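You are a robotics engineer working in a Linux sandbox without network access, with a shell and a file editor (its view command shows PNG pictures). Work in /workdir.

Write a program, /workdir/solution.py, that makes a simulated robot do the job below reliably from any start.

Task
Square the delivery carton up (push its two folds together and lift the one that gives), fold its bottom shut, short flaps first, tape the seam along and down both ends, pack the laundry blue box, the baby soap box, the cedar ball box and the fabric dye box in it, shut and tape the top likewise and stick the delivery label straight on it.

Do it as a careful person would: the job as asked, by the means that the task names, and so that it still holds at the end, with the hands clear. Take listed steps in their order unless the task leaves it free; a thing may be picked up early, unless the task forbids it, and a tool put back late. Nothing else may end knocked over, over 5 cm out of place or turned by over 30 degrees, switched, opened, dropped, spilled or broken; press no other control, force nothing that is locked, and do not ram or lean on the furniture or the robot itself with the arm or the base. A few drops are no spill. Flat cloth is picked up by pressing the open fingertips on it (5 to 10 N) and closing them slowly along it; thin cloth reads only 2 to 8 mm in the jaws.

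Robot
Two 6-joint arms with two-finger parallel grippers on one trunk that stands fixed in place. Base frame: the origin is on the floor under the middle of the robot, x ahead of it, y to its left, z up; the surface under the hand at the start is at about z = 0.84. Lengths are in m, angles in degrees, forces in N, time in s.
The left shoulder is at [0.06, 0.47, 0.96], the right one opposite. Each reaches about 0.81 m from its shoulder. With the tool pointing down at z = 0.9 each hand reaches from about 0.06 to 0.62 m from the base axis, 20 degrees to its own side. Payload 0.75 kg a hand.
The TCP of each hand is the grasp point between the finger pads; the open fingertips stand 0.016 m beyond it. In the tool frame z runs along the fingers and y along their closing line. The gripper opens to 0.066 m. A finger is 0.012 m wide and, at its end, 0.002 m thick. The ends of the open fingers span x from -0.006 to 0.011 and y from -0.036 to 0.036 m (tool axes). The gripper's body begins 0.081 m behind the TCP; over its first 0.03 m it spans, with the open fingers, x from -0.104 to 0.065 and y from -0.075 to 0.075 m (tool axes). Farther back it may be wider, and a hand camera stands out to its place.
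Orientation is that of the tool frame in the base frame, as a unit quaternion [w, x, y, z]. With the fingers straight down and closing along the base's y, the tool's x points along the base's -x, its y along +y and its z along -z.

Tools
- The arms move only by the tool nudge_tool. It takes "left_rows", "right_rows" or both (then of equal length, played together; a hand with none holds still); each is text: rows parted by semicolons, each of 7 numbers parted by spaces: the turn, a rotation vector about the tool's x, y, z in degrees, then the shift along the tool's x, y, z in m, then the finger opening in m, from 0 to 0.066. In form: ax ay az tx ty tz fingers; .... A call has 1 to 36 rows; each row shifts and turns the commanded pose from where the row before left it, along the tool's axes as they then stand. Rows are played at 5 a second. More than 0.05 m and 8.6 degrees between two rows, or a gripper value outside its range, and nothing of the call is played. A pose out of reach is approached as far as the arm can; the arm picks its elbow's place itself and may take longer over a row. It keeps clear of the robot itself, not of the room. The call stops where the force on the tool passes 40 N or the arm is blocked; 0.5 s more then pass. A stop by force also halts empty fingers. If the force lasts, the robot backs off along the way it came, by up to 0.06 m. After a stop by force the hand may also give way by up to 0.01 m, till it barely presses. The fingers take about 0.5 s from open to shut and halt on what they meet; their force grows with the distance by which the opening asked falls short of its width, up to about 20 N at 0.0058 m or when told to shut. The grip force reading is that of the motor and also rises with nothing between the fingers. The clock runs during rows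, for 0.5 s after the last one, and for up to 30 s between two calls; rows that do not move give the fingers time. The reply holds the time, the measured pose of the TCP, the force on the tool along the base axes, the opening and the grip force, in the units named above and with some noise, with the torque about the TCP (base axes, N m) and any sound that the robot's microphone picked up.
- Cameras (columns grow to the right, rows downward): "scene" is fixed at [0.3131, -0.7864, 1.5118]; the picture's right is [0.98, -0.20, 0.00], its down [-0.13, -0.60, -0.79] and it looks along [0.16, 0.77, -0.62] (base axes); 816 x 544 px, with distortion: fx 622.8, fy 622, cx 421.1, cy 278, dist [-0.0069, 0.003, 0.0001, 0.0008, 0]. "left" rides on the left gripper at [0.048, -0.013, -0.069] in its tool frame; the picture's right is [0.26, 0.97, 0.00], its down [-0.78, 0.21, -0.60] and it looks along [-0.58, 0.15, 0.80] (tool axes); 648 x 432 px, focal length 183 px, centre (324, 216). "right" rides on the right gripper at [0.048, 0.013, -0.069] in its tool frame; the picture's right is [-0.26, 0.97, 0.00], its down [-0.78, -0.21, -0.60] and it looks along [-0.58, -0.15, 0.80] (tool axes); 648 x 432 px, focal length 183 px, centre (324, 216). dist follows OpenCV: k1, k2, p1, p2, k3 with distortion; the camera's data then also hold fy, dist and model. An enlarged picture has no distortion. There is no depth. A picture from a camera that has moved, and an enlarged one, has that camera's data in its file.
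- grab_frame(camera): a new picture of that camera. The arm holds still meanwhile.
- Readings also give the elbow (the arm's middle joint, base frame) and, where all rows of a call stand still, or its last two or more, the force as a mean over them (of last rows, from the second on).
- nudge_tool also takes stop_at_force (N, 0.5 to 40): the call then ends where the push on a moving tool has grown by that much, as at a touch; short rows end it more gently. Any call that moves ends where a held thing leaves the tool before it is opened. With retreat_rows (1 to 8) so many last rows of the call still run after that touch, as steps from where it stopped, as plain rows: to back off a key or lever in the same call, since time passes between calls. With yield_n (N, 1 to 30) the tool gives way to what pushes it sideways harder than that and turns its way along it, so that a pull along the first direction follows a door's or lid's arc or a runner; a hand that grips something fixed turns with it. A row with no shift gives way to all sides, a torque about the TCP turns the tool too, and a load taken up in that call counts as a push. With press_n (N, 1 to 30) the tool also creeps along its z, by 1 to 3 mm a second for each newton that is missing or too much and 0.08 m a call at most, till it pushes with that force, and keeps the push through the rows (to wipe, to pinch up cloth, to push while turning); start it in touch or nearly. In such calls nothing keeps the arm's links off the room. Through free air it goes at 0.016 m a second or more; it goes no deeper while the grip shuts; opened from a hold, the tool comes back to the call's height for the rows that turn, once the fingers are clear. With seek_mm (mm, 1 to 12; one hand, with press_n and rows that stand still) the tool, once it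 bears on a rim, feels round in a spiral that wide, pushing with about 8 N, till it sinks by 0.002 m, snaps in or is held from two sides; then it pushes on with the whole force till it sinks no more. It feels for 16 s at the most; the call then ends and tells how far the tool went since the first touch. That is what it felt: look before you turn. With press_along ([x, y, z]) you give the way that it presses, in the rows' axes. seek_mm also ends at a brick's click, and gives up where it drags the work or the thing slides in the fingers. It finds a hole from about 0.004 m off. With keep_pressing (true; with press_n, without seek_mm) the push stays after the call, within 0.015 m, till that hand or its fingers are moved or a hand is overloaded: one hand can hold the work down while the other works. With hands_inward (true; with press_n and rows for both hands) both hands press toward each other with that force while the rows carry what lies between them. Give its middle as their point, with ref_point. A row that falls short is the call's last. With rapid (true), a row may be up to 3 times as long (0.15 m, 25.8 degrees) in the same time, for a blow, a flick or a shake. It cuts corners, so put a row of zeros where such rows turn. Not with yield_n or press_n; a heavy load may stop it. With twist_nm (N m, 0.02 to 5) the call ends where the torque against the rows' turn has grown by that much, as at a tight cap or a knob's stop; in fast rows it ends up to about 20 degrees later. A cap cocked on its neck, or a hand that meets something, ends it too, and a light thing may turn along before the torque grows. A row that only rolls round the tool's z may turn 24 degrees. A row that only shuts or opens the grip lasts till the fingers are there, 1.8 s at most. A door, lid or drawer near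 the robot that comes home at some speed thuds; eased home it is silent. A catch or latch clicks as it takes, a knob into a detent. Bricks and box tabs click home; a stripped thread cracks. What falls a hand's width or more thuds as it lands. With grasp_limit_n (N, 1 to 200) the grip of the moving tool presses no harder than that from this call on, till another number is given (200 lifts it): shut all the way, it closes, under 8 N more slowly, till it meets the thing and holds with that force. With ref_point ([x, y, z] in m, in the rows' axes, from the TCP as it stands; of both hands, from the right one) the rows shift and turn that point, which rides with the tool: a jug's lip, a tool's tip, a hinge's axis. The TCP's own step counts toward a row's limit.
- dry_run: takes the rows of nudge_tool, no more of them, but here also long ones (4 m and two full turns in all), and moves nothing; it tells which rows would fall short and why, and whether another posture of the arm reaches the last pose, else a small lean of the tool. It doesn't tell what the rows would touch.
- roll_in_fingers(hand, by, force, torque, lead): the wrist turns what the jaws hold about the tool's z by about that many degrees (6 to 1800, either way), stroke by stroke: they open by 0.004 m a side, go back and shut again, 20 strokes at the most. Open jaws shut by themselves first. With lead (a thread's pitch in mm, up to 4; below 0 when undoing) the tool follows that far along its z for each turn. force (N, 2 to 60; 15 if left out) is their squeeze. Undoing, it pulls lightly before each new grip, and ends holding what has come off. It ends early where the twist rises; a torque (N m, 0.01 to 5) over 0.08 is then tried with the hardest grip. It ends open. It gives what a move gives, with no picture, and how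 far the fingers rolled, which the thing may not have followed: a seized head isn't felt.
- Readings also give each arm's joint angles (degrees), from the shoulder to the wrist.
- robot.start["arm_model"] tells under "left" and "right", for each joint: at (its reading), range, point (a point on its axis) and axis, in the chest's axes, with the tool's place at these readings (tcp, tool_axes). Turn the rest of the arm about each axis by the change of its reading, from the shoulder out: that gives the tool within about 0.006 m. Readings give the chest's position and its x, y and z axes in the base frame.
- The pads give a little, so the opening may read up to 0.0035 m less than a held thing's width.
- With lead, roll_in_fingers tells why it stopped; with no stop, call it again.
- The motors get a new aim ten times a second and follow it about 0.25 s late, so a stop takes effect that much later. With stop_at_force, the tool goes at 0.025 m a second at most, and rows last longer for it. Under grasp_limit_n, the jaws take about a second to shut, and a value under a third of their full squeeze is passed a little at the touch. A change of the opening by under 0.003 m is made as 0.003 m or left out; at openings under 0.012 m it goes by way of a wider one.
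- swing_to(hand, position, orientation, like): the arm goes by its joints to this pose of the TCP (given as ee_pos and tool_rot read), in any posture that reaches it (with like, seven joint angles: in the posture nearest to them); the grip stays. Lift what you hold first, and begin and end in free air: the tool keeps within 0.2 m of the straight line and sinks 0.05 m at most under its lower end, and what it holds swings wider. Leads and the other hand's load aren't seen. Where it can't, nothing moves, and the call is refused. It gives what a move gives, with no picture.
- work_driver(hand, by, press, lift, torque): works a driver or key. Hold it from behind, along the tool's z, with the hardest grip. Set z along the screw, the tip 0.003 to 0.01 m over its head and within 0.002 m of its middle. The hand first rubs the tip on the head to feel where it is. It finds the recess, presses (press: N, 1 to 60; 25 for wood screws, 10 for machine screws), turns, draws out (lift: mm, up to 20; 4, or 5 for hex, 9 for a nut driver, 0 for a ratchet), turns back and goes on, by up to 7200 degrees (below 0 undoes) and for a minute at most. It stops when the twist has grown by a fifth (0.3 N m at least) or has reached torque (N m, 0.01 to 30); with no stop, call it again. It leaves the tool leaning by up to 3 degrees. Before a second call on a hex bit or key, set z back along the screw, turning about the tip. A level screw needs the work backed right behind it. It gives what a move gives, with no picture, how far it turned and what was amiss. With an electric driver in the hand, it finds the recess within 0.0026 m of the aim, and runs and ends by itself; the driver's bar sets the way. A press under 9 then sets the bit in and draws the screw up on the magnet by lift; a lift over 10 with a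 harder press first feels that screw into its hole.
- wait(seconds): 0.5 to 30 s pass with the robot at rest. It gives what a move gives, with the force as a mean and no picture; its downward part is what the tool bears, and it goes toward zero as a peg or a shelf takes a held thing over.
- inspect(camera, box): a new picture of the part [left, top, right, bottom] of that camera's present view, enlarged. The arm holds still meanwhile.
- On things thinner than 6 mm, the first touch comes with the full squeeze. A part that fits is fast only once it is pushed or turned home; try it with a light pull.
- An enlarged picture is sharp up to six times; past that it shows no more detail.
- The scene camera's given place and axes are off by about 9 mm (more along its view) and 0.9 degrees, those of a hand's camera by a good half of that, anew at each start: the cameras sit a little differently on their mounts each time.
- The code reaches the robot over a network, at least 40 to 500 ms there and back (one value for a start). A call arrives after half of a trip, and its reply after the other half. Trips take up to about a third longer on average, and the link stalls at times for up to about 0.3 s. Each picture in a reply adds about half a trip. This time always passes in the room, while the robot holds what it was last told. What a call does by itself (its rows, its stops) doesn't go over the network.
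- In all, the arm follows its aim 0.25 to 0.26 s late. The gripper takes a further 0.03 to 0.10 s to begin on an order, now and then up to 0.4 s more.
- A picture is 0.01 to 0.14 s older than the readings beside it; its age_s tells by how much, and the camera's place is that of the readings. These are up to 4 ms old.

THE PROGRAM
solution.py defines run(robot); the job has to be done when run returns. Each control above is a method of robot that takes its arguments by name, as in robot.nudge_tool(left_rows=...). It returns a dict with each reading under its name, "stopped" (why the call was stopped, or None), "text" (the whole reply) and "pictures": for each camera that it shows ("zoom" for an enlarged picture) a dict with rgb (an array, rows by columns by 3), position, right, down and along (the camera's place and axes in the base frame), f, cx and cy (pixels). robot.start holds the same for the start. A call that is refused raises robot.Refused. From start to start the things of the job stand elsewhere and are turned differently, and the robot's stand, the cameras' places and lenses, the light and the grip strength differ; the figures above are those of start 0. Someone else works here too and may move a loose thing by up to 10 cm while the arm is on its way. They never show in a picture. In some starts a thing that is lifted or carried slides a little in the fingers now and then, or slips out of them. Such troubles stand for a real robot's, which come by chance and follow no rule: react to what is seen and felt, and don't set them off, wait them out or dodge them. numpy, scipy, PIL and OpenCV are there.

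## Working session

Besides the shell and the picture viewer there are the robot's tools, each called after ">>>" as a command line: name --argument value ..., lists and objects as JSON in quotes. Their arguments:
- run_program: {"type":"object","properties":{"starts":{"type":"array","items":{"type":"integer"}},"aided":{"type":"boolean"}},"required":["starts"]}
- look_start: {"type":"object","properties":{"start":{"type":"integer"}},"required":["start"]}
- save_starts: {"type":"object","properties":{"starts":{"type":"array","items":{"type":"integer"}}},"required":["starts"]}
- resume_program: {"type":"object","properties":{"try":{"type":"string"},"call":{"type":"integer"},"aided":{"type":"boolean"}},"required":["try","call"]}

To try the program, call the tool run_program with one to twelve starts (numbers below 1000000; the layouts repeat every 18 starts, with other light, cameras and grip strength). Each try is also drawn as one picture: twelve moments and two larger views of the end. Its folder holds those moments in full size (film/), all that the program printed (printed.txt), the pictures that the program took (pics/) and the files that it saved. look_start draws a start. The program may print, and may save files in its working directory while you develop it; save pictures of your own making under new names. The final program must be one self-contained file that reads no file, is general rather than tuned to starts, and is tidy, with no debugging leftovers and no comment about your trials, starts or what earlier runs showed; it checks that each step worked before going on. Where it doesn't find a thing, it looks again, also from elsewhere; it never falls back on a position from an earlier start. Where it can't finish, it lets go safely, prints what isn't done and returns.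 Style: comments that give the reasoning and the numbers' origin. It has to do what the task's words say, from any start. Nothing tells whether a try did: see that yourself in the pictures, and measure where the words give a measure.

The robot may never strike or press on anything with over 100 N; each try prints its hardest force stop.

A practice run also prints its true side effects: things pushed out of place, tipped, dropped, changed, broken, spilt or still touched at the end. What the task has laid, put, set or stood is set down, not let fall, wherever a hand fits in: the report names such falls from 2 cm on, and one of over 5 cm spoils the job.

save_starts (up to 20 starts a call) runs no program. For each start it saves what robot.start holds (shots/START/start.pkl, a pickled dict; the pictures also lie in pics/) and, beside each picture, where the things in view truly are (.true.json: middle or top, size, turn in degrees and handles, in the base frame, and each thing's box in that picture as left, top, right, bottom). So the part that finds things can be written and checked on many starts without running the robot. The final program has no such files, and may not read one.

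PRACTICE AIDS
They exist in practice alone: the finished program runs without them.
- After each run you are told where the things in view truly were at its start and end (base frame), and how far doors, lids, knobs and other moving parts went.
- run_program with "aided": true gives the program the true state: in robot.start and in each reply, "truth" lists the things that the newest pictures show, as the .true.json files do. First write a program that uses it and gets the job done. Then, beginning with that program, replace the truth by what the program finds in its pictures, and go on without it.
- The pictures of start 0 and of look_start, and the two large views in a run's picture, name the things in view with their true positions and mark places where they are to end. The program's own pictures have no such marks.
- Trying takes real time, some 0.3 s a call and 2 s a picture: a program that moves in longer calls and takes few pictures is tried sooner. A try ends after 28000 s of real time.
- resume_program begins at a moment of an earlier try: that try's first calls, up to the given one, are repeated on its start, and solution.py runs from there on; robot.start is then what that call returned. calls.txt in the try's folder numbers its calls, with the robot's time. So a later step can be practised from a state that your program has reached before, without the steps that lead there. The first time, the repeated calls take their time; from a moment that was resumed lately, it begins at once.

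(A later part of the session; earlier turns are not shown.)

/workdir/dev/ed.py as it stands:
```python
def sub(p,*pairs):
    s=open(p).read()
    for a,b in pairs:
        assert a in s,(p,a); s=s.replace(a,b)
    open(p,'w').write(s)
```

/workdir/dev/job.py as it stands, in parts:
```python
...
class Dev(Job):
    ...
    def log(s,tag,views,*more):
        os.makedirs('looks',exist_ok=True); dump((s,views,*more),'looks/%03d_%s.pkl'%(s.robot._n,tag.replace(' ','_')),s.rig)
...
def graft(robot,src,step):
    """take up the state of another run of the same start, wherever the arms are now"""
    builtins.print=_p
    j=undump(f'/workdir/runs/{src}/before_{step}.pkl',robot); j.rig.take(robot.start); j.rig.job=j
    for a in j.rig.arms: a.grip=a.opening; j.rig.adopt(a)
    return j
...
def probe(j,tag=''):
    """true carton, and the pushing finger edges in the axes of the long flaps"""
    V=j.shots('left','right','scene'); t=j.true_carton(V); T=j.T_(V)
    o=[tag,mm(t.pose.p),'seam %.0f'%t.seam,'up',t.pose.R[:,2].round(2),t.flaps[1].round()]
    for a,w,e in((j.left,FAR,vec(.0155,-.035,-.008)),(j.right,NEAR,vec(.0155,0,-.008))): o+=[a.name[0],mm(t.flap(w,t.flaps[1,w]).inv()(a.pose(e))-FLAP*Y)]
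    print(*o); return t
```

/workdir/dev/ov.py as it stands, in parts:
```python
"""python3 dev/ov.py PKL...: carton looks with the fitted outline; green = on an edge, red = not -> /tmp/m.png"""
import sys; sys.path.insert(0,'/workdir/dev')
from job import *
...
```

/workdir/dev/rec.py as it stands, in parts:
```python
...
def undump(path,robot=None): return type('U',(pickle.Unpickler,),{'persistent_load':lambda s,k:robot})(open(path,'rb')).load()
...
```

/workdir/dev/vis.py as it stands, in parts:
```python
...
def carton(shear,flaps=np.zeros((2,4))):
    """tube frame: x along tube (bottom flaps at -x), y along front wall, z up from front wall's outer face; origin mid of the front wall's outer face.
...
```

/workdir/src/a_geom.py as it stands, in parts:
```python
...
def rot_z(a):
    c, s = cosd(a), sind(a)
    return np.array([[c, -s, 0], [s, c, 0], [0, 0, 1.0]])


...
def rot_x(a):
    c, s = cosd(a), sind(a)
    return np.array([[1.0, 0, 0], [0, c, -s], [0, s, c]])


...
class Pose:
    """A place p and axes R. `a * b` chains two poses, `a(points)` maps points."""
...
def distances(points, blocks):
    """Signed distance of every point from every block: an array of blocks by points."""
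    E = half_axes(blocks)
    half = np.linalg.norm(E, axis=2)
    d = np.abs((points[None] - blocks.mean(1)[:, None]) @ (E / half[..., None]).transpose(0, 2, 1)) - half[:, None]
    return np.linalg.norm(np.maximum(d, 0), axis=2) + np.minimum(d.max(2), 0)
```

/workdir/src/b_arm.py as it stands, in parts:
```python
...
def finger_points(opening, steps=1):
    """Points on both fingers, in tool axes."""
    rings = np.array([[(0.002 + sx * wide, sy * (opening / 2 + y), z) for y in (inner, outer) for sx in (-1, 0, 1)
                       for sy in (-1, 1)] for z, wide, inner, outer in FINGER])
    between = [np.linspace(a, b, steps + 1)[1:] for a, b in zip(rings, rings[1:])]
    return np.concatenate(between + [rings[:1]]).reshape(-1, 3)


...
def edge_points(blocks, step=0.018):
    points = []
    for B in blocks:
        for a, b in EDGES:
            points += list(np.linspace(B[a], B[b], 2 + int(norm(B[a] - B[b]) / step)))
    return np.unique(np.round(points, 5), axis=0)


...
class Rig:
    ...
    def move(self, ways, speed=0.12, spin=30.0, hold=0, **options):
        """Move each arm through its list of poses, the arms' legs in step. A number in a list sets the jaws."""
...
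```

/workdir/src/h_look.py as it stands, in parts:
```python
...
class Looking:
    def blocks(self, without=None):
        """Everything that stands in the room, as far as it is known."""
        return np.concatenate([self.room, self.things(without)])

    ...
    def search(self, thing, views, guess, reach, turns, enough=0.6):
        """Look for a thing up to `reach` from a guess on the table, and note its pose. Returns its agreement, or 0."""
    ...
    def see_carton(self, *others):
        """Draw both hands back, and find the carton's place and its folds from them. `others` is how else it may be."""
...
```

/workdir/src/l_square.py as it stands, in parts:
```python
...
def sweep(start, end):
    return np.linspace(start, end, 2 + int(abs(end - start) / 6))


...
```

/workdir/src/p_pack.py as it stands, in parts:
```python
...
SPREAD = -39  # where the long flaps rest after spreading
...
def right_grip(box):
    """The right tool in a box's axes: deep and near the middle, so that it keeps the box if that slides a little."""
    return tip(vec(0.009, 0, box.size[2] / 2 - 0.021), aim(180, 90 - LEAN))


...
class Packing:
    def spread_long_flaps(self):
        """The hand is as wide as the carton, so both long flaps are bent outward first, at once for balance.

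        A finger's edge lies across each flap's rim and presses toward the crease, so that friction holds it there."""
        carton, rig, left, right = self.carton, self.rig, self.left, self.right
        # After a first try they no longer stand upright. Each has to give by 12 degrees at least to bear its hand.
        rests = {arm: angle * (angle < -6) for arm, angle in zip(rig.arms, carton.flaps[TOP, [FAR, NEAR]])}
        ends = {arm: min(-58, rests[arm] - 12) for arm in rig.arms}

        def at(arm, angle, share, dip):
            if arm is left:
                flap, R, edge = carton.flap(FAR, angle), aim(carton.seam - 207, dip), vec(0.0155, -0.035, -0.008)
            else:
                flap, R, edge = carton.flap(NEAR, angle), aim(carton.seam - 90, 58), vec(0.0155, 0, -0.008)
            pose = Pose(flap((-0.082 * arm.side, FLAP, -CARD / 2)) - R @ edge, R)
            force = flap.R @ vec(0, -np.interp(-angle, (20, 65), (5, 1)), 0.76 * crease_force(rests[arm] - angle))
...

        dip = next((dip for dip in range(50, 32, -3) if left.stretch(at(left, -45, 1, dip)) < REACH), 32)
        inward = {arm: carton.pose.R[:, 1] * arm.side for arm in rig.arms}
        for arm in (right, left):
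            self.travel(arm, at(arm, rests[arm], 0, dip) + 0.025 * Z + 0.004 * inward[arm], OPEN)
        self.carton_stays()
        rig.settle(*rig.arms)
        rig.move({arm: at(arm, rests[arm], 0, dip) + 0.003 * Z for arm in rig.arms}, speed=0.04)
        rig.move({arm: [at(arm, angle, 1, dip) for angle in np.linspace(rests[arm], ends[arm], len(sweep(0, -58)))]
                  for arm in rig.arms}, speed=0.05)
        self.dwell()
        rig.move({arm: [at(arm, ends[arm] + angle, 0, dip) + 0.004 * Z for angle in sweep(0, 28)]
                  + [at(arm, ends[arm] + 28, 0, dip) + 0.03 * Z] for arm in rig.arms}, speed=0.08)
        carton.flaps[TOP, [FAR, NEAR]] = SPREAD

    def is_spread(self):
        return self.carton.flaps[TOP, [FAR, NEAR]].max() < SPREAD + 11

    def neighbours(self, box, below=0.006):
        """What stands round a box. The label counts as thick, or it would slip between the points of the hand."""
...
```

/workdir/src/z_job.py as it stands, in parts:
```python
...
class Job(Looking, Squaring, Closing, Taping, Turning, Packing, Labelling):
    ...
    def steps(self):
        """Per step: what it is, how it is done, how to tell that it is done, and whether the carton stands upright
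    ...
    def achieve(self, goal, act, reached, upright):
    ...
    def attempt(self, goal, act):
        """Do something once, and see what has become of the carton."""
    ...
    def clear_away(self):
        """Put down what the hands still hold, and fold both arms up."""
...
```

View /tmp/m.png

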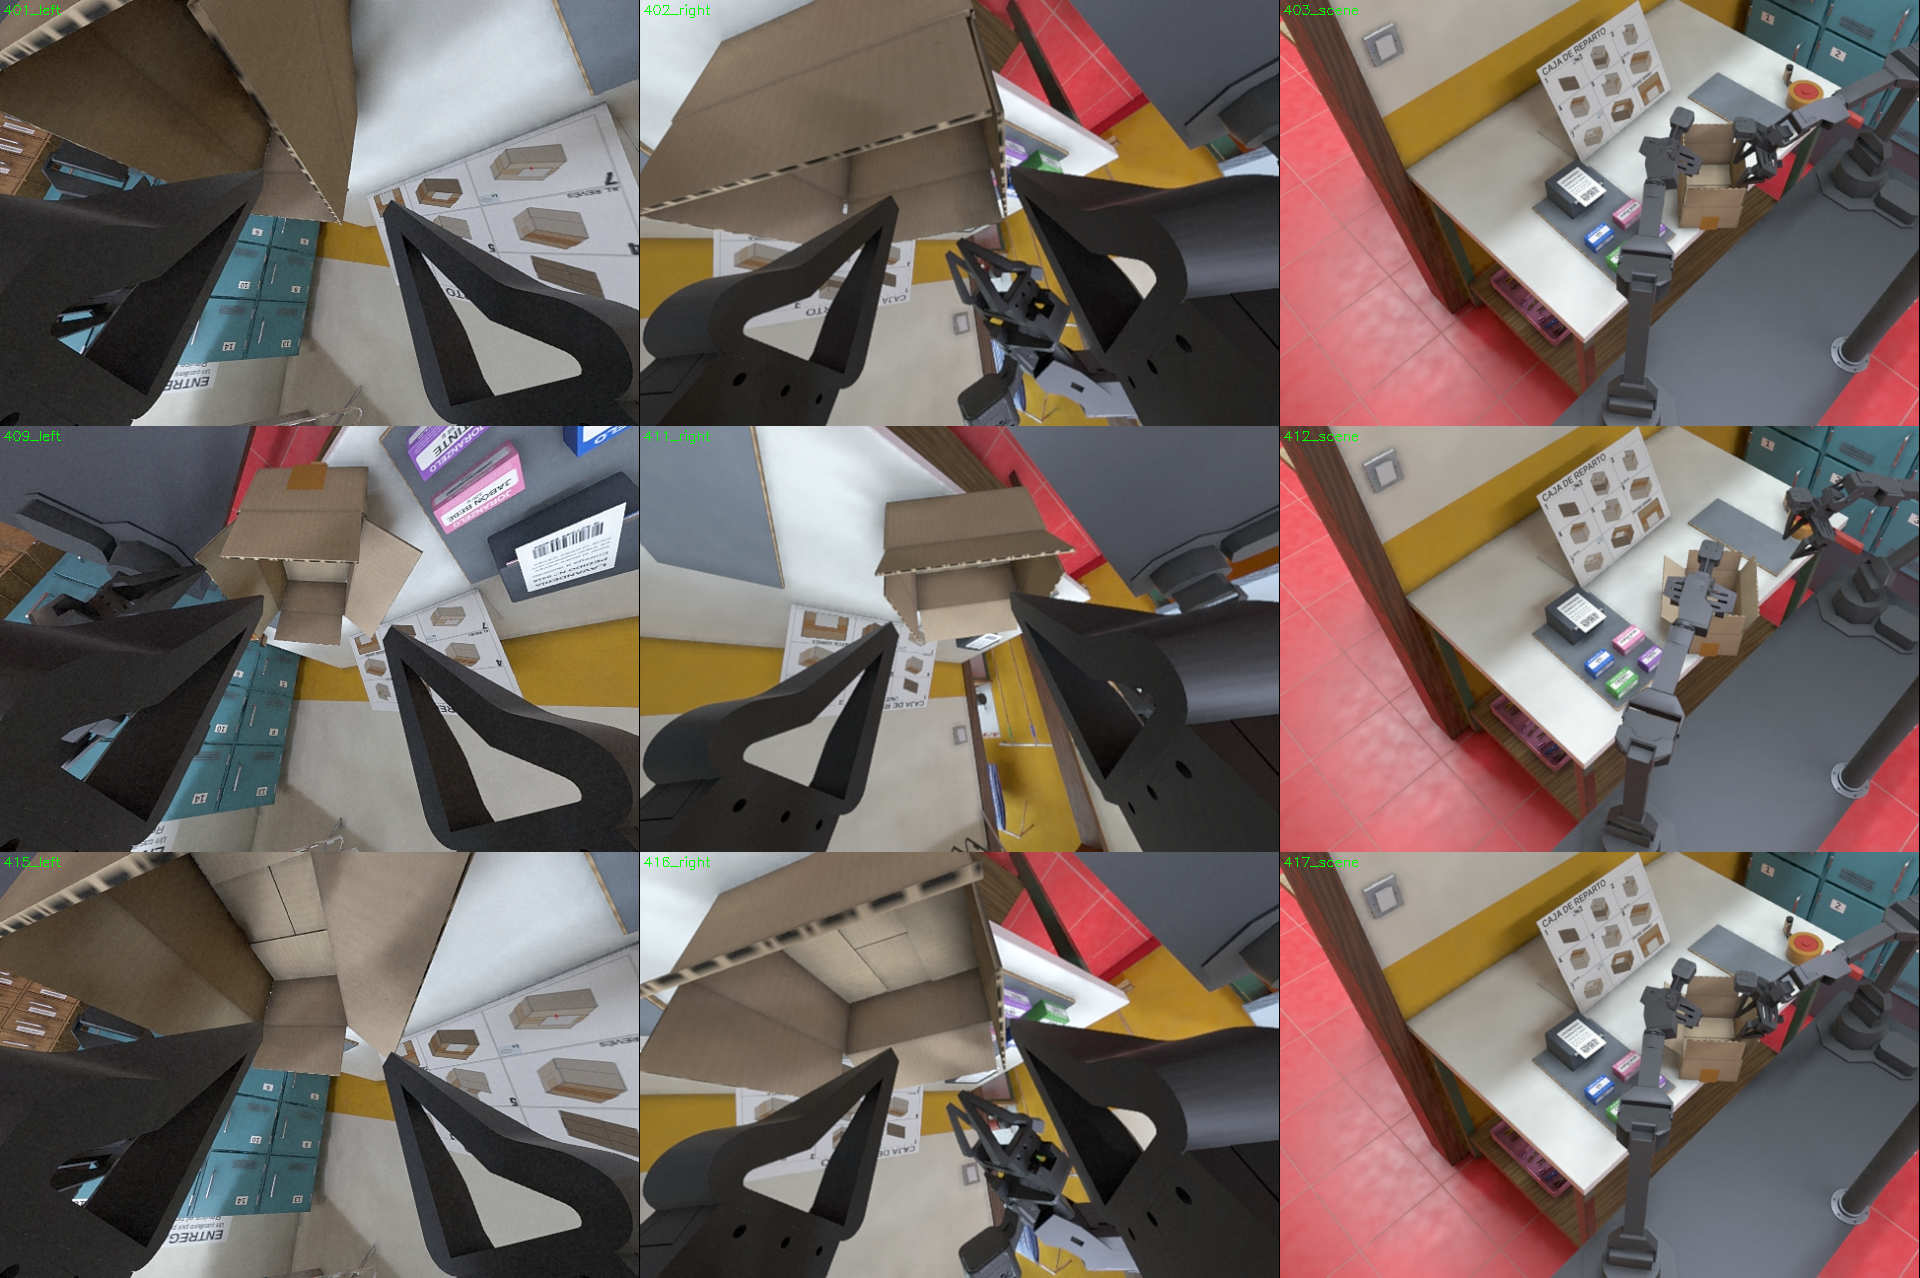

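```bash
cd /workdir && cat runs/159_start4059/log.txt; cat runs/159_start4059/printed.txt | head
```

```text
[6] see carton 0.72 [343 -125 891] s 134 sh 89 [-39 3 -33 0] err [2.4 -1.4 -1.1] 0.3 1.5 [1 2 0 -2]
[11] see carton 0.65 [342 -124 892] s 134 sh 89 [-40 2 -35 1] err [1.5 -0.5 -0.8] 0.3 1.2 [0 1 -1 0]
[20] see carton 0.74 [341 -124 892] s 134 sh 88 [-40 3 -35 1] err [1.1 -0.5 -0.8] 0.2 0.7 [0 1 1 0]
after retry [340 -123 892] seam 133 up [-0. -0. 1.] [-41. 1. -36. 1.] l [-191 29 -154] r [-23 135 -9]
[28] see carton 0.66 [341 -123 892] s 134 sh 88 [-41 2 -37 2] err [0.8 0.6 -0.6] 0.2 0.6 [0 1 -1 0]
[40] see carton 0.75 [341 -124 892] s 133 sh 88 [-40 2 -35 1] err [1. -0.2 -0.8] 0.1 0.2 [0 1 1 0]
after retry [340 -124 892] seam 133 up [-0. -0. 1.] [-41. 1. -36. 1.] l [-193 29 -155] r [-22 137 -13]
[48] see carton 0.65 [341 -123 892] s 134 sh 88 [-40 2 -37 2] err [0.7 0.7 -0.7] 0.3 0.2 [0 1 -1 1]
[60] see carton 0.75 [341 -124 892] s 133 sh 87 [-40 2 -36 1] err [0.7 -0.2 -0.7] 0.1 0.1 [0 1 1 0]
after retry [340 -124 892] seam 133 up [0. 0. 1.] [-41. 1. -36. 1.] l [-193 29 -154] r [-22 135 -12]
```

```bash
cd /workdir && cat > solution.py <<'EOF'
import sys; sys.path.insert(0,'/workdir/dev')  #base 367
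from job import *
import textwrap
def run(robot):
    j=graft(robot,'156_start4059','spread'); j.alarms=[]
    t=open('/workdir/src/p_pack.py').read(); t=t[t.index('    def spread_long_flaps'):t.index('    def is_spread')]
    t=textwrap.dedent(t).replace('ends = {arm: min(-58, rests[arm] - 12) for arm in rig.arms}','ends = {left: -58, right: -28}')
    G=dict(globals()); exec(t,G)
    j.see_carton()
    j.attempt('spread',lambda:G['spread_long_flaps'](j))
    probe(j,'after uneven')
    if not j.is_spread(): j.achieve(*j.steps()[7])
    probe(j,'after retry')
    j.achieve(*j.steps()[8])
    j.clear_away()
EOF
```

```text
(no output)
```

>>> resume_program --try "155_start4059" --call 367 --aided true

```text
start 4059: the program crashed; ended at 888 s after 208 calls; force stops 0; side effects: none; picture: runs/160_start4059/film.png
truly, at the start (base frame, m): delivery carton middle [0.445, -0.115, 0.842], turned -90.0 degrees; laundry blue box middle [0.434, 0.192, 0.869], turned -91.0 degrees; delivery carton inside top [0.4, -0.115, 0.918], turned -90.0 degrees; baby soap box middle [0.431, 0.082, 0.868], turned -91.0 degrees; cedar ball box middle [0.349, 0.195, 0.87], turned -91.0 degrees; fabric dye box middle [0.347, 0.085, 0.867], turned -91.0 degrees; delivery label middle [0.558, 0.134, 0.926], turned -91.0 degrees; delivery carton front bottom flap middle [0.356, -0.115, 0.842], turned to 0.0 degrees (shut 90.0, open 0.0); delivery carton left bottom flap middle [0.36, -0.08, 0.848], turned to 0.0 degrees (shut 90.0, open 0.0); delivery carton back bottom flap middle [0.356, -0.265, 0.851], turned to 0.0 degrees (shut 90.0, open 0.0); delivery carton left wall middle [0.445, -0.08, 0.848], turned to 2.0 degrees (shut 90.0, open 0.0); delivery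 carton back wall middle [0.445, -0.265, 0.851], turned to 178.0 degrees (shut 90.0, open 0.0); delivery carton left top flap middle [0.53, -0.08, 0.848], turned to 0.0 degrees (shut 90.0, open 0.0); delivery carton front top flap middle [0.534, -0.115, 0.842], turned to 0.0 degrees (shut 90.0, open 0.0); delivery carton back top flap middle [0.534, -0.265, 0.851], turned to 0.0 degrees (shut 90.0, open 0.0); goods board middle [0.478, 0.136, 0.845], turned -91.0 degrees
truly, at the end (base frame, m): delivery carton middle [0.243, -0.21, 0.893], turned 127.0 degrees; laundry blue box middle [0.434, 0.192, 0.869], turned -91.0 degrees; baby soap box middle [0.431, 0.083, 0.868], turned -91.0 degrees; cedar ball box middle [0.349, 0.195, 0.87], turned -91.0 degrees; fabric dye box middle [0.347, 0.085, 0.867], turned -91.0 degrees; delivery label middle [0.558, 0.134, 0.926], turned -91.0 degrees; delivery carton front top flap middle [0.232, -0.218, 0.979], turned to -21.6 degrees (shut 90.0, open 0.0); delivery carton right top flap middle [0.235, -0.072, 0.977], turned to 0.5 degrees (shut 90.0, open 0.0); delivery carton left top flap middle [0.369, -0.249, 0.977], turned to 1.0 degrees (shut 90.0, open 0.0); delivery carton back top flap middle [0.385, -0.094, 0.968], turned to -49.9 degrees (shut 90.0, open 0.0); delivery carton right wall middle [0.235, -0.071, 0.893], turned to 87.4 degrees (shut 90.0, open 0.0); delivery carton back wall middle [0.361, -0.112, 0.892], turned to 92.6 degrees (shut 90.0, open 0.0); delivery carton left wall middle [0.37, -0.25, 0.893], turned to 87.4 degrees (shut 90.0, open 0.0); delivery carton right bottom flap middle [0.259, -0.101, 0.846], turned to 89.7 degrees (shut 90.0, open 0.0); delivery carton left bottom flap middle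 [0.345, -0.22, 0.846], turned to 89.7 degrees (shut 90.0, open 0.0); delivery carton back bottom flap middle [0.331, -0.135, 0.842], turned to 89.9 degrees (shut 90.0, open 0.0)
truly, parts that move: delivery carton front bottom flap turns from 90 (shut) to 0 (open) degrees: 0 at the start, -0.1 to 90.4 on the way, 89.9 at the end; delivery carton left bottom flap turns from 90 (shut) to 0 (open) degrees: 0 at the start, 0 to 152.4 on the way, 89.7 at the end; delivery carton back bottom flap turns from 90 (shut) to 0 (open) degrees: 0 at the start, 0 to 90.3 on the way, 89.9 at the end; delivery carton left wall turns from 90 (shut) to 0 (open) degrees: 2 at the start, 2 to 132.8 on the way, 87.4 at the end; delivery carton back wall turns from 90 (shut) to 0 (open) degrees: 178 at the start, 47.2 to 178 on the way, 92.6 at the end; delivery carton left top flap turns from 90 (shut) to 0 (open) degrees: 0 at the start, 0 to 2.3 on the way, 1 at the end; delivery carton front top flap turns from 90 (shut) to 0 (open) degrees: 0 at the start, -41.2 to 1.4 on the way, -21.6 at the end; delivery carton back top flap turns from 90 (shut) to 0 (open) degrees: 0 at the start, -93.3 to 4.2 on the way, -49.9 at the end
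```

```bash
cd /workdir && cat runs/160_start4059/log.txt; cat runs/160_start4059/printed.txt | head
```

```text
[6] see carton 0.75 [343 -124 892] s 134 sh 89 [2 4 1 0] err [2.5 -1.5 -1.1] 0.3 1.9 [1 2 1 -1]
[11] see carton 0.74 [342 -123 891] s 133 sh 89 [2 1 -1 2] err [1.4 0.1 -1.2] -0.4 1.9 [1 0 -1 1]
[20] see carton 0.74 [338 -130 891] s 132 sh 88 [-40 3 -13 0] err [1.8 -0.7 -0.9] 0.2 1.0 [0 1 1 -1]
after uneven [336 -130 892] seam 132 up [-0. 0. 1.] [-40. 1. -14. 2.] l [-194 31 -151] r [-27 122 62]
[28] see carton 0.64 [337 -129 892] s 132 sh 88 [-40 2 -14 3] err [0.9 1. -0.8] -0.1 0.9 [0 1 0 1]
[38] see carton 0.77 [326 -140 892] s 130 sh 88 [-51 3 -21 2] err [1. -0.1 -0.8] 0.0 0.5 [0 1 0 1]
! spread the long top flaps: not yet
[57] see carton 0.79 [325 -139 891] s 129 sh 88 [-51 2 -21 2] err [1.2 0.1 -1.2] -0.0 0.2 [1 1 0 0]
[62] see carton 0.64 [325 -138 891] s 129 sh 88 [-51 2 -22 2] err [0.7 1.1 -1.2] -0.1 0.1 [0 1 0 1]
[74] see carton 0.78 [308 -140 892] s 131 sh 87 [-48 2 -22 1] err [0.8 -0. -0.8] -0.1 0.1 [0 1 0 1]
! spread the long top flaps: not yet
[93] see carton 0.78 [314 -147 891] s 130 sh 87 [-48 2 -22 1] err [1.3 0.4 -1.1] -0.1 0.0 [1 1 0 1]
[98] see carton 0.66 [314 -147 891] s 130 sh 87 [-48 2 -22 1] err [0.8 0.8 -1.2] 0.1 -0.1 [1 0 0 0]
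[107] see carton 0.77 [313 -157 892] s 129 sh 87 [-50 2 -21 2] err [0.5 -0.2 -0.8] 0.1 0.1 [0 1 1 1]
! spread the long top flaps: not yet
[127] see carton 0.78 [310 -153 891] s 130 sh 87 [-49 2 -22 2] err [1. 0.2 -1.1] 0.0 0.1 [1 1 0 1]
[132] see carton 0.64 [310 -152 891] s 130 sh 87 [-50 2 -22 1] err [0.9 0.6 -1.2] 0.1 -0.0 [0 1 0 0]
[141] see carton 0.76 [309 -122 892] s 136 sh 87 [-37 2 -21 0] err [0.5 0.3 -1.1] 0.0 -0.1 [1 1 1 -1]
! spread the long top flaps: not yet
[161] see carton 0.76 [325 -138 892] s 131 sh 87 [-37 2 -21 1] err [0.9 0.1 -1. ] -0.1 0.0 [1 1 0 0]
[166] see carton 0.64 [325 -136 892] s 131 sh 87 [-37 2 -22 2] err [0.7 1.5 -1. ] -0.1 -0.0 [1 1 -1 1]
[175] see carton 0.77 [314 -145 892] s 128 sh 87 [-52 2 -21 1] err [0.7 0.3 -1.2] 0.0 0.1 [0 1 0 0]
! spread the long top flaps: not yet
[195] see carton 0.78 [316 -147 891] s 129 sh 88 [-52 2 -22 1] err [1.1 0. -1.5] -0.1 0.1 [1 1 0 0]
[200] see carton 0.66 [316 -147 891] s 129 sh 87 [-52 2 -22 1] err [1.2 -0. -1.5] -0.1 0.1 [0 1 0 0]
[209] see carton 0.77 [311 -155 892] s 128 sh 88 [-50 2 -21 1] err [0.8 0.3 -1.1] 0.1 0.1 [0 1 0 0]
! spread the long top flaps: not yet
Traceback (most recent call last):

 File "<frozen runpy>", line 203, in _run_module_as_main

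 File "<frozen runpy>", line 88, in _run_code


 File "solution.py", line 12, in run
 if not j.is_spread(): j.achieve(*j.steps()[7])
 ~~~~~~~~~^^^^^^^^^^^^^^^

 File "/workdir/src/z_job.py", line 78, in achieve
 raise Trouble(f'six tries to {goal} failed')

a_geom.Trouble: six tries to spread the long top flaps failed
```

```bash
cd /workdir && python3 - <<'EOF'
import glob,re
for f in sorted(glob.glob('runs/*/log.txt')):
    t=open(f).read()
    m=re.search(r'== spread(.*?)== (pack1|finished)',t,re.S)
    if m:
        L=[l for l in m[1].splitlines() if 'see carton' in l]
        if L: print(f[5:-8],len(L),L[-1][:120])
EOF
cat > /tmp/g.py <<'EOF'
import sys; sys.path.insert(0,'/workdir/dev')
from job import *
import pickle
class R:
    _n=0
j=undump('/workdir/runs/156_start4059/before_spread.pkl',R())
c=j.carton; right=j.right
for ang in (0,-10,-15,-20,-25,-30,-39):
    c.flaps[TOP,[FAR,NEAR]]=ang; B=c.blocks(); out=[]
    for box,end,side in zip(j.boxes,(1,-1,1,-1),(-1,-1,1,1)):
        inh=right_grip(box).inv()
        def at(x,y,height):
            Rr=rot_x(18*side)@rot_z(90+90*end)@right_grip(box).R
            corners=inh(box.parts[0])@Rr.T
            foot=vec(*corners.mean(0)[:2],corners[:,2].min())
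            return c.pose*Pose(vec(x*end,y*side,FLOOR+height)-foot,Rr)
        g=[]
        for w in (FAR,NEAR):
            gg=1
            for P in (at(.04,.02,.1),at(.046,.027,.05),at(.046,.031,.025),at(.046,.034,.006)):
                pts=P(np.concatenate([edge_points(right.blocks,.004),finger_points(.05,3)]))
                gg=min(gg,distances(pts,B[3*w+2][None]).min())
            g.append(round(gg*1000))
        out.append(g)
    print(ang,out)
EOF
python3 /tmp/g.py
```

```text
109_start17 2 [340] see carton 0.72 [334 -120 892] s 135 sh 89 [-40 2 -34 2] err [1.3 -0.8 -0.6] 0.3 1.0 [0 0 0 1]
109_start2 2 [355] see carton 0.77 [388 -134 892] s 135 sh 89 [-38 2 -36 1] err [0.5 -0.4 -0.6] 0.1 0.8 [2 0 -1 0]
109_start4 2 [376] see carton 0.75 [439 -169 892] s 134 sh 89 [-37 3 -35 3] err [-0.9 -0.4 -0.2] 0.5 1.7 [-1 1 1 2]
109_start5 2 [315] see carton 0.85 [338 -120 892] s 134 sh 89 [-39 3 -36 2] err [1. -1.1 -0.4] 0.2 1.1 [0 2 -1 0]
110_start0 2 [370] see carton 0.80 [339 -124 892] s 134 sh 89 [-40 2 -35 3] err [1. -0.2 -0.5] 0.1 0.4 [0 1 -1 1]
110_start1 2 [339] see carton 0.81 [348 -126 892] s 134 sh 89 [-38 3 -35 1] err [2. -1.2 -0.5] 0.2 1.7 [1 2 -1 0]
110_start14 2 [330] see carton 0.74 [386 -168 892] s 134 sh 89 [-39 3 -37 1] err [2.3 -1.5 -0.7] 0.4 1.7 [0 2 -2 0]
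110_start2 2 [318] see carton 0.80 [388 -136 892] s 134 sh 89 [-38 2 -34 1] err [0.5 -0.6 -0.4] 0.1 1.0 [2 0 0 0]
110_start3 2 [318] see carton 0.87 [338 -99 892] s 136 sh 89 [-40 2 -35 3] err [1. -0.4 -0.2] 0.1 0.6 [1 0 1 2]
110_start4 2 [389] see carton 0.78 [437 -170 892] s 135 sh 89 [-38 3 -33 3] err [0.7 -0.7 -0.4] 0.4 1.1 [-1 1 1 1]
111_start6 2 [482] see carton 0.84 [352 -107 892] s 133 sh 89 [-37 3 -37 3] err [1.7 -0.9 -0.4] 0.6 1.7 [1 2 -1 1]
111_start7 2 [318] see carton 0.86 [336 -118 892] s 134 sh 89 [-39 3 -36 2] err [0.7 -0.1 -0.3] 0.2 0.3 [0 1 0 1]
111_start8 2 [345] see carton 0.71 [335 -121 892] s 134 sh 89 [-38 3 -34 2] err [1.5 -0.8 -0.5] 0.3 1.7 [1 2 0 1]
112_start10 2 [351] see carton 0.73 [386 -145 892] s 132 sh 90 [-37 3 -35 1] err [0.9 -1. -0.1] 0.3 1.1 [0 2 0 0]
112_start11 2 [496] see carton 0.85 [338 -120 892] s 135 sh 89 [-38 2 -36 2] err [0.3 -0.1 -0.3] 0.2 0.5 [0 1 -1 1]
112_start13 2 [352] see carton 0.82 [335 -120 892] s 133 sh 89 [-39 2 -32 1] err [1.3 -2. -0.5] 0.4 1.8 [-1 2 0 0]
112_start15 2 [588] see carton 0.82 [338 -121 892] s 134 sh 91 [-38 2 -36 2] err [-0.5 0.7 -0.1] -0.1 -1.4 [1 1 -1 0]
112_start16 2 [384] see carton 0.85 [335 -128 892] s 135 sh 89 [-39 2 -36 2] err [1.3 -0.5 -0.3] 0.2 0.4 [1 1 0 0]
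115_start12 2 [380] see carton 0.85 [337 -121 892] s 134 sh 89 [-39 3 -34 90] err [-0.2 -0.8 -0.4] 0.3 0.7 [0 2 -1 89]
115_start18 4 [448] see carton 0.85 [340 -121 892] s 134 sh 88 [-41 2 -37 2] err [0.8 -0.3 -0.4] 0.5 0.6 [0 2 -1 1]
115_start19 2 [559] see carton 0.74 [346 -123 892] s 134 sh 89 [-37 3 -35 1] err [1.8 -0.1 -0.7] 0.4 1.5 [2 2 -1 -1]
115_start20 2 [493] see carton 0.76 [389 -136 892] s 131 sh 89 [-39 4 -35 2] err [1. -1. -0.4] 0.4 1.6 [1 2 -1 1]
115_start21 2 [446] see carton 0.84 [340 -98 892] s 136 sh 89 [-38 3 -36 90] err [1.2 -0.4 -0.1] 0.3 1.2 [1 2 0 89]
115_start22 2 [483] see carton 0.76 [439 -170 892] s 131 sh 89 [-34 2 -35 3] err [0.6 -0.4 -0.3] 0.3 1.0 [1 1 0 2]
115_start23 2 [432] see carton 0.84 [338 -120 892] s 135 sh 89 [-40 2 -35 90] err [0. -0.6 -0.3] 0.2 0.5 [0 1 -1 89]
115_start9 4 [698] see carton 0.84 [342 -122 892] s 132 sh 88 [-41 2 -37 1] err [-0.3 -0.6 -0.2] -0.0 0.3 [1 1 -1 0]
116_start19 2 [347] see carton 0.79 [349 -120 892] s 133 sh 88 [-37 3 -35 1] err [1.1 -0.2 -0.8] 0.3 0.7 [1 1 0 -1]
116_start21 2 [495] see carton 0.89 [338 -98 892] s 135 sh 89 [-39 2 -36 3] err [0.7 -0.1 -0.2] 0.1 0.2 [0 1 -1 1]
116_start24 2 [360] see carton 0.88 [352 -105 892] s 134 sh 88 [-40 3 -36 2] err [0.3 0.1 -0.9] 0.3 0.8 [0 1 -1 1]
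116_start25 2 [546] see carton 0.76 [337 -117 892] s 134 sh 89 [-39 3 -35 3] err [1.2 -0.2 -0.4] 0.3 1.2 [1 1 0 1]
116_start32 2 [529] see carton 0.82 [384 -173 892] s 133 sh 88 [-37 2 -35 1] err [1.3 -0.6 -0.7] 0.3 0.6 [0 1 1 0]
116_start35 2 [377] see carton 0.69 [336 -119 892] s 135 sh 89 [-40 3 -34 1] err [1.6 -0.9 -0.6] 0.2 1.3 [0 2 1 1]
116_start9 2 [380] see carton 0.84 [341 -123 892] s 132 sh 88 [-39 2 -34 1] err [0.2 -0.9 -0.6] 0.0 0.5 [1 1 0 0]
118_start36 2 [357] see carton 0.88 [340 -124 892] s 134 sh 88 [-40 3 -34 2] err [0.7 -0. -0.4] 0.2 0.1 [0 1 -1 0]
118_start38 2 [350] see carton 0.88 [389 -134 891] s 134 sh 88 [-38 1 -35 1] err [0.4 0.4 -1. ] 0.1 -0.1 [1 0 0 0]
118_start39 2 [459] see carton 0.86 [339 -97 892] s 136 sh 88 [-39 3 -35 1] err [1.5 -0.5 -0.1] 0.2 0.9 [1 2 0 0]
118_start40 2 [581] see carton 0.78 [438 -173 892] s 130 sh 88 [-36 2 -35 3] err [-0.1 -0.1 -0.2] 0.3 0.7 [-1 0 0 1]
118_start46 2 [345] see carton 0.83 [396 -126 892] s 132 sh 88 [-32 3 -39 0] err [0.5 -0.1 -0.5] 0.3 0.7 [1 2 1 -1]
118_start47 2 [348] see carton 0.82 [340 -118 892] s 134 sh 88 [-38 2 -36 0] err [0.7 0.4 -0.4] 0.2 0.5 [1 1 -1 -1]
118_start50 2 [388] see carton 0.68 [383 -177 892] s 132 sh 89 [-36 2 -35 3] err [0.6 -1.2 -0.2] 0.3 1.6 [2 1 0 1]
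118_start53 2 [392] see carton 0.84 [333 -119 892] s 134 sh 89 [-40 3 -34 0] err [0.6 -1.1 -0.7] 0.0 0.3 [0 1 0 0]
124_start1002 2 [370] see carton 0.84 [338 -123 892] s 133 sh 89 [-40 2 -36 2] err [-0.5 0.3 -0.6] 0.0 0.6 [0 1 -1 1]
124_start112 2 [363] see carton 0.73 [438 -170 892] s 130 sh 89 [-35 2 -34 1] err [0.8 0. -0.2] 0.2 1.2 [0 1 0 0]
124_start131 2 [391] see carton 0.80 [336 -121 891] s 134 sh 88 [-38 2 -34 2] err [-0. -0.1 -1. ] 0.1 0.8 [1 1 -1 1]
124_start132 2 [347] see carton 0.91 [350 -104 892] s 133 sh 88 [-40 2 -34 2] err [0.8 0.1 -0.8] 0.2 0.3 [0 1 0 0]
124_start142 2 [354] see carton 0.90 [331 -130 892] s 134 sh 88 [-40 2 -34 1] err [0.5 0. -0.8] -0.0 -0.1 [0 0 0 1]
124_start158 2 [366] see carton 0.65 [384 -174 892] s 132 sh 89 [-37 4 -35 1] err [2. -1.1 -0.7] 0.2 1.7 [1 2 0 0]
125_start103 2 [352] see carton 0.86 [340 -104 892] s 135 sh 88 [-34 3 -41 1] err [0.7 -0.9 -0.8] 0.3 0.4 [0 1 -1 1]
125_start110 2 [358] see carton 0.87 [394 -120 892] s 131 sh 88 [-35 3 -37 2] err [1.4 -0.6 -0.4] 0.2 0.7 [0 1 1 1]
125_start113 2 [361] see carton 0.85 [337 -120 892] s 134 sh 88 [-38 2 -36 2] err [0.8 -0.3 -0.8] 0.2 1.0 [1 1 -1 1]
125_start122 2 [383] see carton 0.79 [385 -171 892] s 132 sh 88 [-38 2 -33 1] err [1.2 0. -0.7] 0.2 0.7 [0 1 1 0]
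132_start2029 2 [372] see carton 0.78 [332 -119 892] s 134 sh 89 [-37 3 -36 2] err [0.9 -2. -0.6] 0.2 1.1 [0 1 -1 0]
132_start2032 2 [383] see carton 0.78 [335 -128 892] s 134 sh 88 [-38 3 -35 2] err [1.7 -0.3 -0.9] 0.3 0.9 [1 1 0 1]
132_start2033 2 [351] see carton 0.73 [334 -120 892] s 134 sh 89 [-38 3 -35 1] err [1.4 -0.8 -0.5] 0.2 0.7 [1 2 -1 -1]
134_start3004 2 [352] see carton 0.77 [336 -131 892] s 134 sh 88 [-38 3 -35 2] err [1.3 -0.1 -0.8] 0.0 0.6 [2 1 0 0]
134_start3005 2 [353] see carton 0.84 [334 -119 892] s 134 sh 88 [-39 3 -37 2] err [1.2 -0.4 -0.8] 0.3 0.3 [0 2 -1 1]
134_start3008 2 [378] see carton 0.84 [388 -133 892] s 132 sh 88 [-39 2 -33 1] err [0.9 -0.9 -0.4] 0.1 0.3 [0 1 0 -1]
151_start4013 2 [365] see carton 0.71 [344 -104 892] s 134 sh 89 [-34 4 -40 2] err [1.5 -1.2 -0.4] 0.4 1.3 [0 2 -1 1]
156_start4054 2 [401] see carton 0.71 [439 -172 892] s 132 sh 89 [-37 3 -34 3] err [0.3 0.1 -0.2] 0.4 1.3 [-1 1 0 1]
156_start4059 2 [333] see carton 0.72 [343 -123 892] s 134 sh 89 [-39 3 -34 1] err [1.5 -1. -0.9] 0.2 1.4 [1 1 0 0]
0 [[-2, -2], [-2, -2], [-2, -2], [-2, -2]]
-10 [[-2, 6], [-2, 6], [6, -2], [6, -2]]
-15 [[-2, 7], [-2, 7], [8, -2], [7, -2]]
-20 [[-1, 8], [-2, 8], [9, 0], [7, -1]]
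-25 [[1, 8], [0, 8], [9, 2], [7, -1]]
-30 [[3, 8], [2, 8], [9, 4], [7, 0]]
-39 [[6, 8], [5, 8], [9, 8], [8, 3]]
```

```bash
cd /workdir && cat > solution.py <<'EOF'
import sys; sys.path.insert(0,'/workdir/dev')  #base 367
from job import *
import textwrap
def variant(*subs):
    t=open('/workdir/src/p_pack.py').read(); t=textwrap.dedent(t[t.index('    def spread_long_flaps'):t.index('    def is_spread')])
    for a,b in subs:
        assert a in t,a
        t=t.replace(a,b)
    G=dict(globals()); exec(t,G); return G['spread_long_flaps']
def run(robot):
    j=graft(robot,'156_start4059','spread'); j.alarms=[]
    j.see_carton()
    j.attempt('spread',lambda:variant(('ends = {arm: min(-58, rests[arm] - 12) for arm in rig.arms}','ends = {left: -58, right: -28}'))(j))
    probe(j,'after uneven')
    old='''    rig.move({arm: [at(arm, angle, 1, dip) for angle in np.linspace(rests[arm], ends[arm], len(sweep(0, -58)))]
              for arm in rig.arms}, speed=0.05)
'''
    new='''    ends = {arm: min(-58, rests[arm] - 22) for arm in rig.arms}
    probe(self,'touch')
    for part in np.array_split(sweep(0, min(ends[a]-rests[a] for a in rig.arms)),3):
        rig.move({arm: [at(arm, max(ends[arm], rests[arm] + bend), 1, dip) for bend in part] for arm in rig.arms}, speed=0.05)
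        probe(self,'bend %.0f'%part[-1])
'''
    j.attempt('spread',lambda:variant((old,new))(j))
    probe(j,'after retry')
EOF
```

```text
(no output)
```

>>> resume_program --try "155_start4059" --call 367 --aided true

```text
start 4059: the program ran to its end; ended at 603 s after 56 calls; force stops 0; side effects: none; picture: runs/161_start4059/film.png
truly, at the start (base frame, m): delivery carton middle [0.445, -0.115, 0.842], turned -90.0 degrees; laundry blue box middle [0.434, 0.192, 0.869], turned -91.0 degrees; delivery carton inside top [0.4, -0.115, 0.918], turned -90.0 degrees; baby soap box middle [0.431, 0.082, 0.868], turned -91.0 degrees; cedar ball box middle [0.349, 0.195, 0.87], turned -91.0 degrees; fabric dye box middle [0.347, 0.085, 0.867], turned -91.0 degrees; delivery label middle [0.558, 0.134, 0.926], turned -91.0 degrees; delivery carton front bottom flap middle [0.356, -0.115, 0.842], turned to 0.0 degrees (shut 90.0, open 0.0); delivery carton left bottom flap middle [0.36, -0.08, 0.848], turned to 0.0 degrees (shut 90.0, open 0.0); delivery carton back bottom flap middle [0.356, -0.265, 0.851], turned to 0.0 degrees (shut 90.0, open 0.0); delivery carton left wall middle [0.445, -0.08, 0.848], turned to 2.0 degrees (shut 90.0, open 0.0); delivery carton back wall middle [0.445, -0.265, 0.851], turned to 178.0 degrees (shut 90.0, open 0.0); delivery carton left top flap middle [0.53, -0.08, 0.848], turned to 0.0 degrees (shut 90.0, open 0.0); delivery carton front top flap middle [0.534, -0.115, 0.842], turned to 0.0 degrees (shut 90.0, open 0.0); delivery carton back top flap middle [0.534, -0.265, 0.851], turned to 0.0 degrees (shut 90.0, open 0.0); goods board middle [0.478, 0.136, 0.845], turned -91.0 degrees
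truly, at the end (base frame, m): delivery carton middle [0.261, -0.193, 0.892], turned 130.0 degrees; laundry blue box middle [0.434, 0.192, 0.869], turned -91.0 degrees; baby soap box middle [0.431, 0.083, 0.868], turned -91.0 degrees; cedar ball box middle [0.349, 0.195, 0.87], turned -91.0 degrees; fabric dye box middle [0.347, 0.085, 0.867], turned -91.0 degrees; delivery label middle [0.558, 0.134, 0.926], turned -91.0 degrees; delivery carton front top flap middle [0.25, -0.203, 0.978], turned to -23.2 degrees (shut 90.0, open 0.0); delivery carton right top flap middle [0.247, -0.056, 0.977], turned to 1.3 degrees (shut 90.0, open 0.0); delivery carton left top flap middle [0.389, -0.227, 0.977], turned to 1.4 degrees (shut 90.0, open 0.0); delivery carton back top flap middle [0.399, -0.071, 0.966], turned to -53.0 degrees (shut 90.0, open 0.0); delivery carton right wall middle [0.247, -0.056, 0.892], turned to 87.4 degrees (shut 90.0, open 0.0); delivery carton back wall middle [0.375, -0.09, 0.892], turned to 92.6 degrees (shut 90.0, open 0.0); delivery carton left wall middle [0.39, -0.228, 0.892], turned to 87.4 degrees (shut 90.0, open 0.0); delivery carton right bottom flap middle [0.272, -0.084, 0.846], turned to 89.9 degrees (shut 90.0, open 0.0); delivery carton front bottom flap middle [0.291, -0.169, 0.842], turned to 90.2 degrees (shut 90.0, open 0.0); delivery carton left bottom flap middle [0.364, -0.199, 0.846], turned to 89.9 degrees (shut 90.0, open 0.0)
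truly, parts that move: delivery carton front bottom flap turns from 90 (shut) to 0 (open) degrees: 0 at the start, 0 to 90.3 on the way, 90.2 at the end; delivery carton left bottom flap turns from 90 (shut) to 0 (open) degrees: 0 at the start, 0 to 90 on the way, 89.9 at the end; delivery carton back bottom flap turns from 90 (shut) to 0 (open) degrees: 0 at the start, 0 to 90 on the way, 90 at the end; delivery carton left wall turns from 90 (shut) to 0 (open) degrees: 2 at the start, 2 to 87.4 on the way, 87.4 at the end; delivery carton back wall turns from 90 (shut) to 0 (open) degrees: 178 at the start, 92.6 to 178 on the way, 92.6 at the end; delivery carton left top flap turns from 90 (shut) to 0 (open) degrees: 0 at the start, 0 to 1.5 on the way, 1.4 at the end; delivery carton front top flap turns from 90 (shut) to 0 (open) degrees: 0 at the start, -43.1 to 0.1 on the way, -23.2 at the end; delivery carton back top flap turns from 90 (shut) to 0 (open) degrees: 0 at the start, -90.7 to 1 on the way, -53 at the end
```

```bash
cd /workdir && cat runs/161_start4059/log.txt; cat runs/161_start4059/printed.txt | head; ls runs/161_start4059/pics | grep png | tr '\n' ' '
```

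```text
[6] see carton 0.75 [343 -124 891] s 134 sh 89 [2 4 -1 0] err [2.6 -1.4 -1.2] 0.5 1.9 [1 2 -1 -1]
[11] see carton 0.72 [342 -123 891] s 133 sh 89 [1 1 -1 2] err [1.4 0.1 -1.3] -0.4 1.9 [0 0 -1 1]
[20] see carton 0.73 [340 -126 892] s 133 sh 89 [-39 3 -13 -1] err [1.6 -0.9 -0.8] 0.2 1.1 [0 2 1 -2]
after uneven [339 -125 892] seam 133 up [-0. -0. 1.] [-39. 1. -14. 1.] l [-191 33 -151] r [-25 124 64]
[28] see carton 0.65 [339 -125 892] s 133 sh 88 [-39 2 -15 3] err [0.7 0.8 -0.8] -0.1 1.0 [0 1 -1 1]
touch [339 -125 893] seam 133 up [0.01 0.01 1. ] [-40. 1. -14. 1.] l [-79 2 -6] r [81 2 -2]
bend -11 [339 -125 892] seam 133 up [-0. -0. 1.] [-58. 1. -24. 1.] l [-80 -7 -10] r [80 -4 0]
bend -28 [338 -126 893] seam 133 up [-0. -0. 1.] [-73. 1. -39. 1.] l [-79 -3 -13] r [80 -3 2]
bend -45 [331 -128 899] seam 132 up [-0.11 -0. 0.99] [-87. 1. -43. 1.] l [-72 4 -16] r [69 -6 -3]
[54] see carton 0.77 [327 -136 891] s 131 sh 88 [-53 3 -23 2] err [1.2 -0.1 -0.9] 0.1 0.5 [0 1 0 0]
after retry [326 -136 892] seam 131 up [0. -0. 1.] [-53. 1. -23. 1.] l [-193 0 -169] r [-32 127 20]
411_scene.png 414_left.png 415_right.png 416_scene.png 419_left.png 420_right.png 421_scene.png 427_left.png 429_right.png 430_scene.png 431_left.png 432_right.png 433_scene.png 436_left.png 437_right.png 438_scene.png 443_left.png 444_right.png 445_scene.png 447_left.png 448_right.png 449_scene.png 451_left.png 452_right.png 453_scene.png 455_left.png 456_right.png 457_scene.png 461_left.png 463_right.png 464_scene.png 465_left.png 466_right.png 467_scene.png 
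```

```bash
cd /workdir && cat > /tmp/e.py <<'EOF'
import sys; sys.path.insert(0,'/workdir/dev')
from ed import sub
sub('/workdir/src/p_pack.py',
("""    def is_spread(self):
        return self.carton.flaps[TOP, [FAR, NEAR]].max() < SPREAD + 11
""","""    def is_spread(self):
        \"\"\"A spread flap is too soft to hold against the other one, so a new try helps only if both fall short.\"\"\"
        return self.carton.flaps[TOP, [FAR, NEAR]].mean() < SPREAD + 15
"""))
EOF
python3 /tmp/e.py; cat > solution.py <<'EOF'
import sys; sys.path.insert(0,'/workdir/dev')  #base 367
from job import *
import textwrap
def variant(*subs):
    t=open('/workdir/src/p_pack.py').read(); t=textwrap.dedent(t[t.index('    def spread_long_flaps'):t.index('    def is_spread')])
    for a,b in subs:
        assert a in t,a
        t=t.replace(a,b)
    G=dict(globals()); exec(t,G); return G['spread_long_flaps']
def run(robot):
    j=graft(robot,'156_start4059','spread'); j.alarms=[]
    j.see_carton()
    j.attempt('spread',lambda:variant(('ends = {arm: min(-58, rests[arm] - 12) for arm in rig.arms}','ends = {left: -58, right: -28}'))(j))
    probe(j,'after uneven'); print(j.is_spread())
    for s in j.steps()[8:14]:
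        print('==',s[0]); j.achieve(*s)
    j.clear_away()
EOF
```

```text
(no output)
```

>>> resume_program --try "155_start4059" --call 367 --aided true

```text
start 4059: the program crashed; ended at 1205 s after 440 calls; force stops 3, the hardest at 43 N; side effects: pc carton front top is still touched; pc carton right top is still touched; picture: runs/162_start4059/film.png
truly, at the start (base frame, m): delivery carton middle [0.445, -0.115, 0.842], turned -90.0 degrees; laundry blue box middle [0.434, 0.192, 0.869], turned -91.0 degrees; delivery carton inside top [0.4, -0.115, 0.918], turned -90.0 degrees; baby soap box middle [0.431, 0.082, 0.868], turned -91.0 degrees; cedar ball box middle [0.349, 0.195, 0.87], turned -91.0 degrees; fabric dye box middle [0.347, 0.085, 0.867], turned -91.0 degrees; delivery label middle [0.558, 0.134, 0.926], turned -91.0 degrees; delivery carton front bottom flap middle [0.356, -0.115, 0.842], turned to 0.0 degrees (shut 90.0, open 0.0); delivery carton left bottom flap middle [0.36, -0.08, 0.848], turned to 0.0 degrees (shut 90.0, open 0.0); delivery carton back bottom flap middle [0.356, -0.265, 0.851], turned to 0.0 degrees (shut 90.0, open 0.0); delivery carton left wall middle [0.445, -0.08, 0.848], turned to 2.0 degrees (shut 90.0, open 0.0); delivery carton back wall middle [0.445, -0.265, 0.851], turned to 178.0 degrees (shut 90.0, open 0.0); delivery carton left top flap middle [0.53, -0.08, 0.848], turned to 0.0 degrees (shut 90.0, open 0.0); delivery carton front top flap middle [0.534, -0.115, 0.842], turned to 0.0 degrees (shut 90.0, open 0.0); delivery carton back top flap middle [0.534, -0.265, 0.851], turned to 0.0 degrees (shut 90.0, open 0.0); goods board middle [0.478, 0.136, 0.845], turned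 -91.0 degrees
truly, at the end (base frame, m): delivery carton middle [0.253, -0.195, 0.892], turned 128.0 degrees; laundry blue box middle [0.314, -0.091, 0.865], turned -54.0 degrees; baby soap box middle [0.374, -0.161, 0.864], turned 124.0 degrees; fabric dye box middle [0.316, -0.203, 0.863], turned 125.0 degrees; delivery label middle [0.558, 0.134, 0.926], turned -91.0 degrees; delivery carton front top flap middle [0.253, -0.196, 0.981], turned to -0.9 degrees (shut 90.0, open 0.0); delivery carton right top flap middle [0.268, -0.087, 0.94], turned to 88.1 degrees (shut 90.0, open 0.0); delivery carton left top flap middle [0.357, -0.207, 0.952], turned to 70.5 degrees (shut 90.0, open 0.0); delivery carton back wall middle [0.371, -0.097, 0.892], turned to 92.5 degrees (shut 90.0, open 0.0); delivery carton back bottom flap middle [0.341, -0.12, 0.842], turned to 90.0 degrees (shut 90.0, open 0.0); delivery carton right wall middle [0.244, -0.057, 0.892], turned to 87.5 degrees (shut 90.0, open 0.0); delivery carton left bottom flap middle [0.356, -0.205, 0.845], turned to 89.7 degrees (shut 90.0, open 0.0); delivery carton left wall middle [0.381, -0.234, 0.892], turned to 87.5 degrees (shut 90.0, open 0.0); delivery carton back top flap middle [0.393, -0.08, 0.97], turned to -45.7 degrees (shut 90.0, open 0.0); goods board middle [0.478, 0.136, 0.845], turned -91.0 degrees; tape gun board middle [0.46, -0.485, 0.845], turned -89.0 degrees
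truly, parts that move: delivery carton front bottom flap turns from 90 (shut) to 0 (open) degrees: 0 at the start, 0 to 90.3 on the way, 90 at the end; delivery carton left bottom flap turns from 90 (shut) to 0 (open) degrees: 0 at the start, 0 to 90 on the way, 89.7 at the end; delivery carton back bottom flap turns from 90 (shut) to 0 (open) degrees: 0 at the start, 0 to 90.1 on the way, 90 at the end; delivery carton left wall turns from 90 (shut) to 0 (open) degrees: 2 at the start, 2 to 87.5 on the way, 87.5 at the end; delivery carton back wall turns from 90 (shut) to 0 (open) degrees: 178 at the start, 92.5 to 178 on the way, 92.5 at the end; delivery carton left top flap turns from 90 (shut) to 0 (open) degrees: 0 at the start, 0 to 83.5 on the way, 70.5 at the end; delivery carton front top flap turns from 90 (shut) to 0 (open) degrees: 0 at the start, -12.8 to 0.8 on the way, -0.9 at the end; delivery carton back top flap turns from 90 (shut) to 0 (open) degrees: 0 at the start, -80.6 to 1 on the way, -45.7 at the end
```

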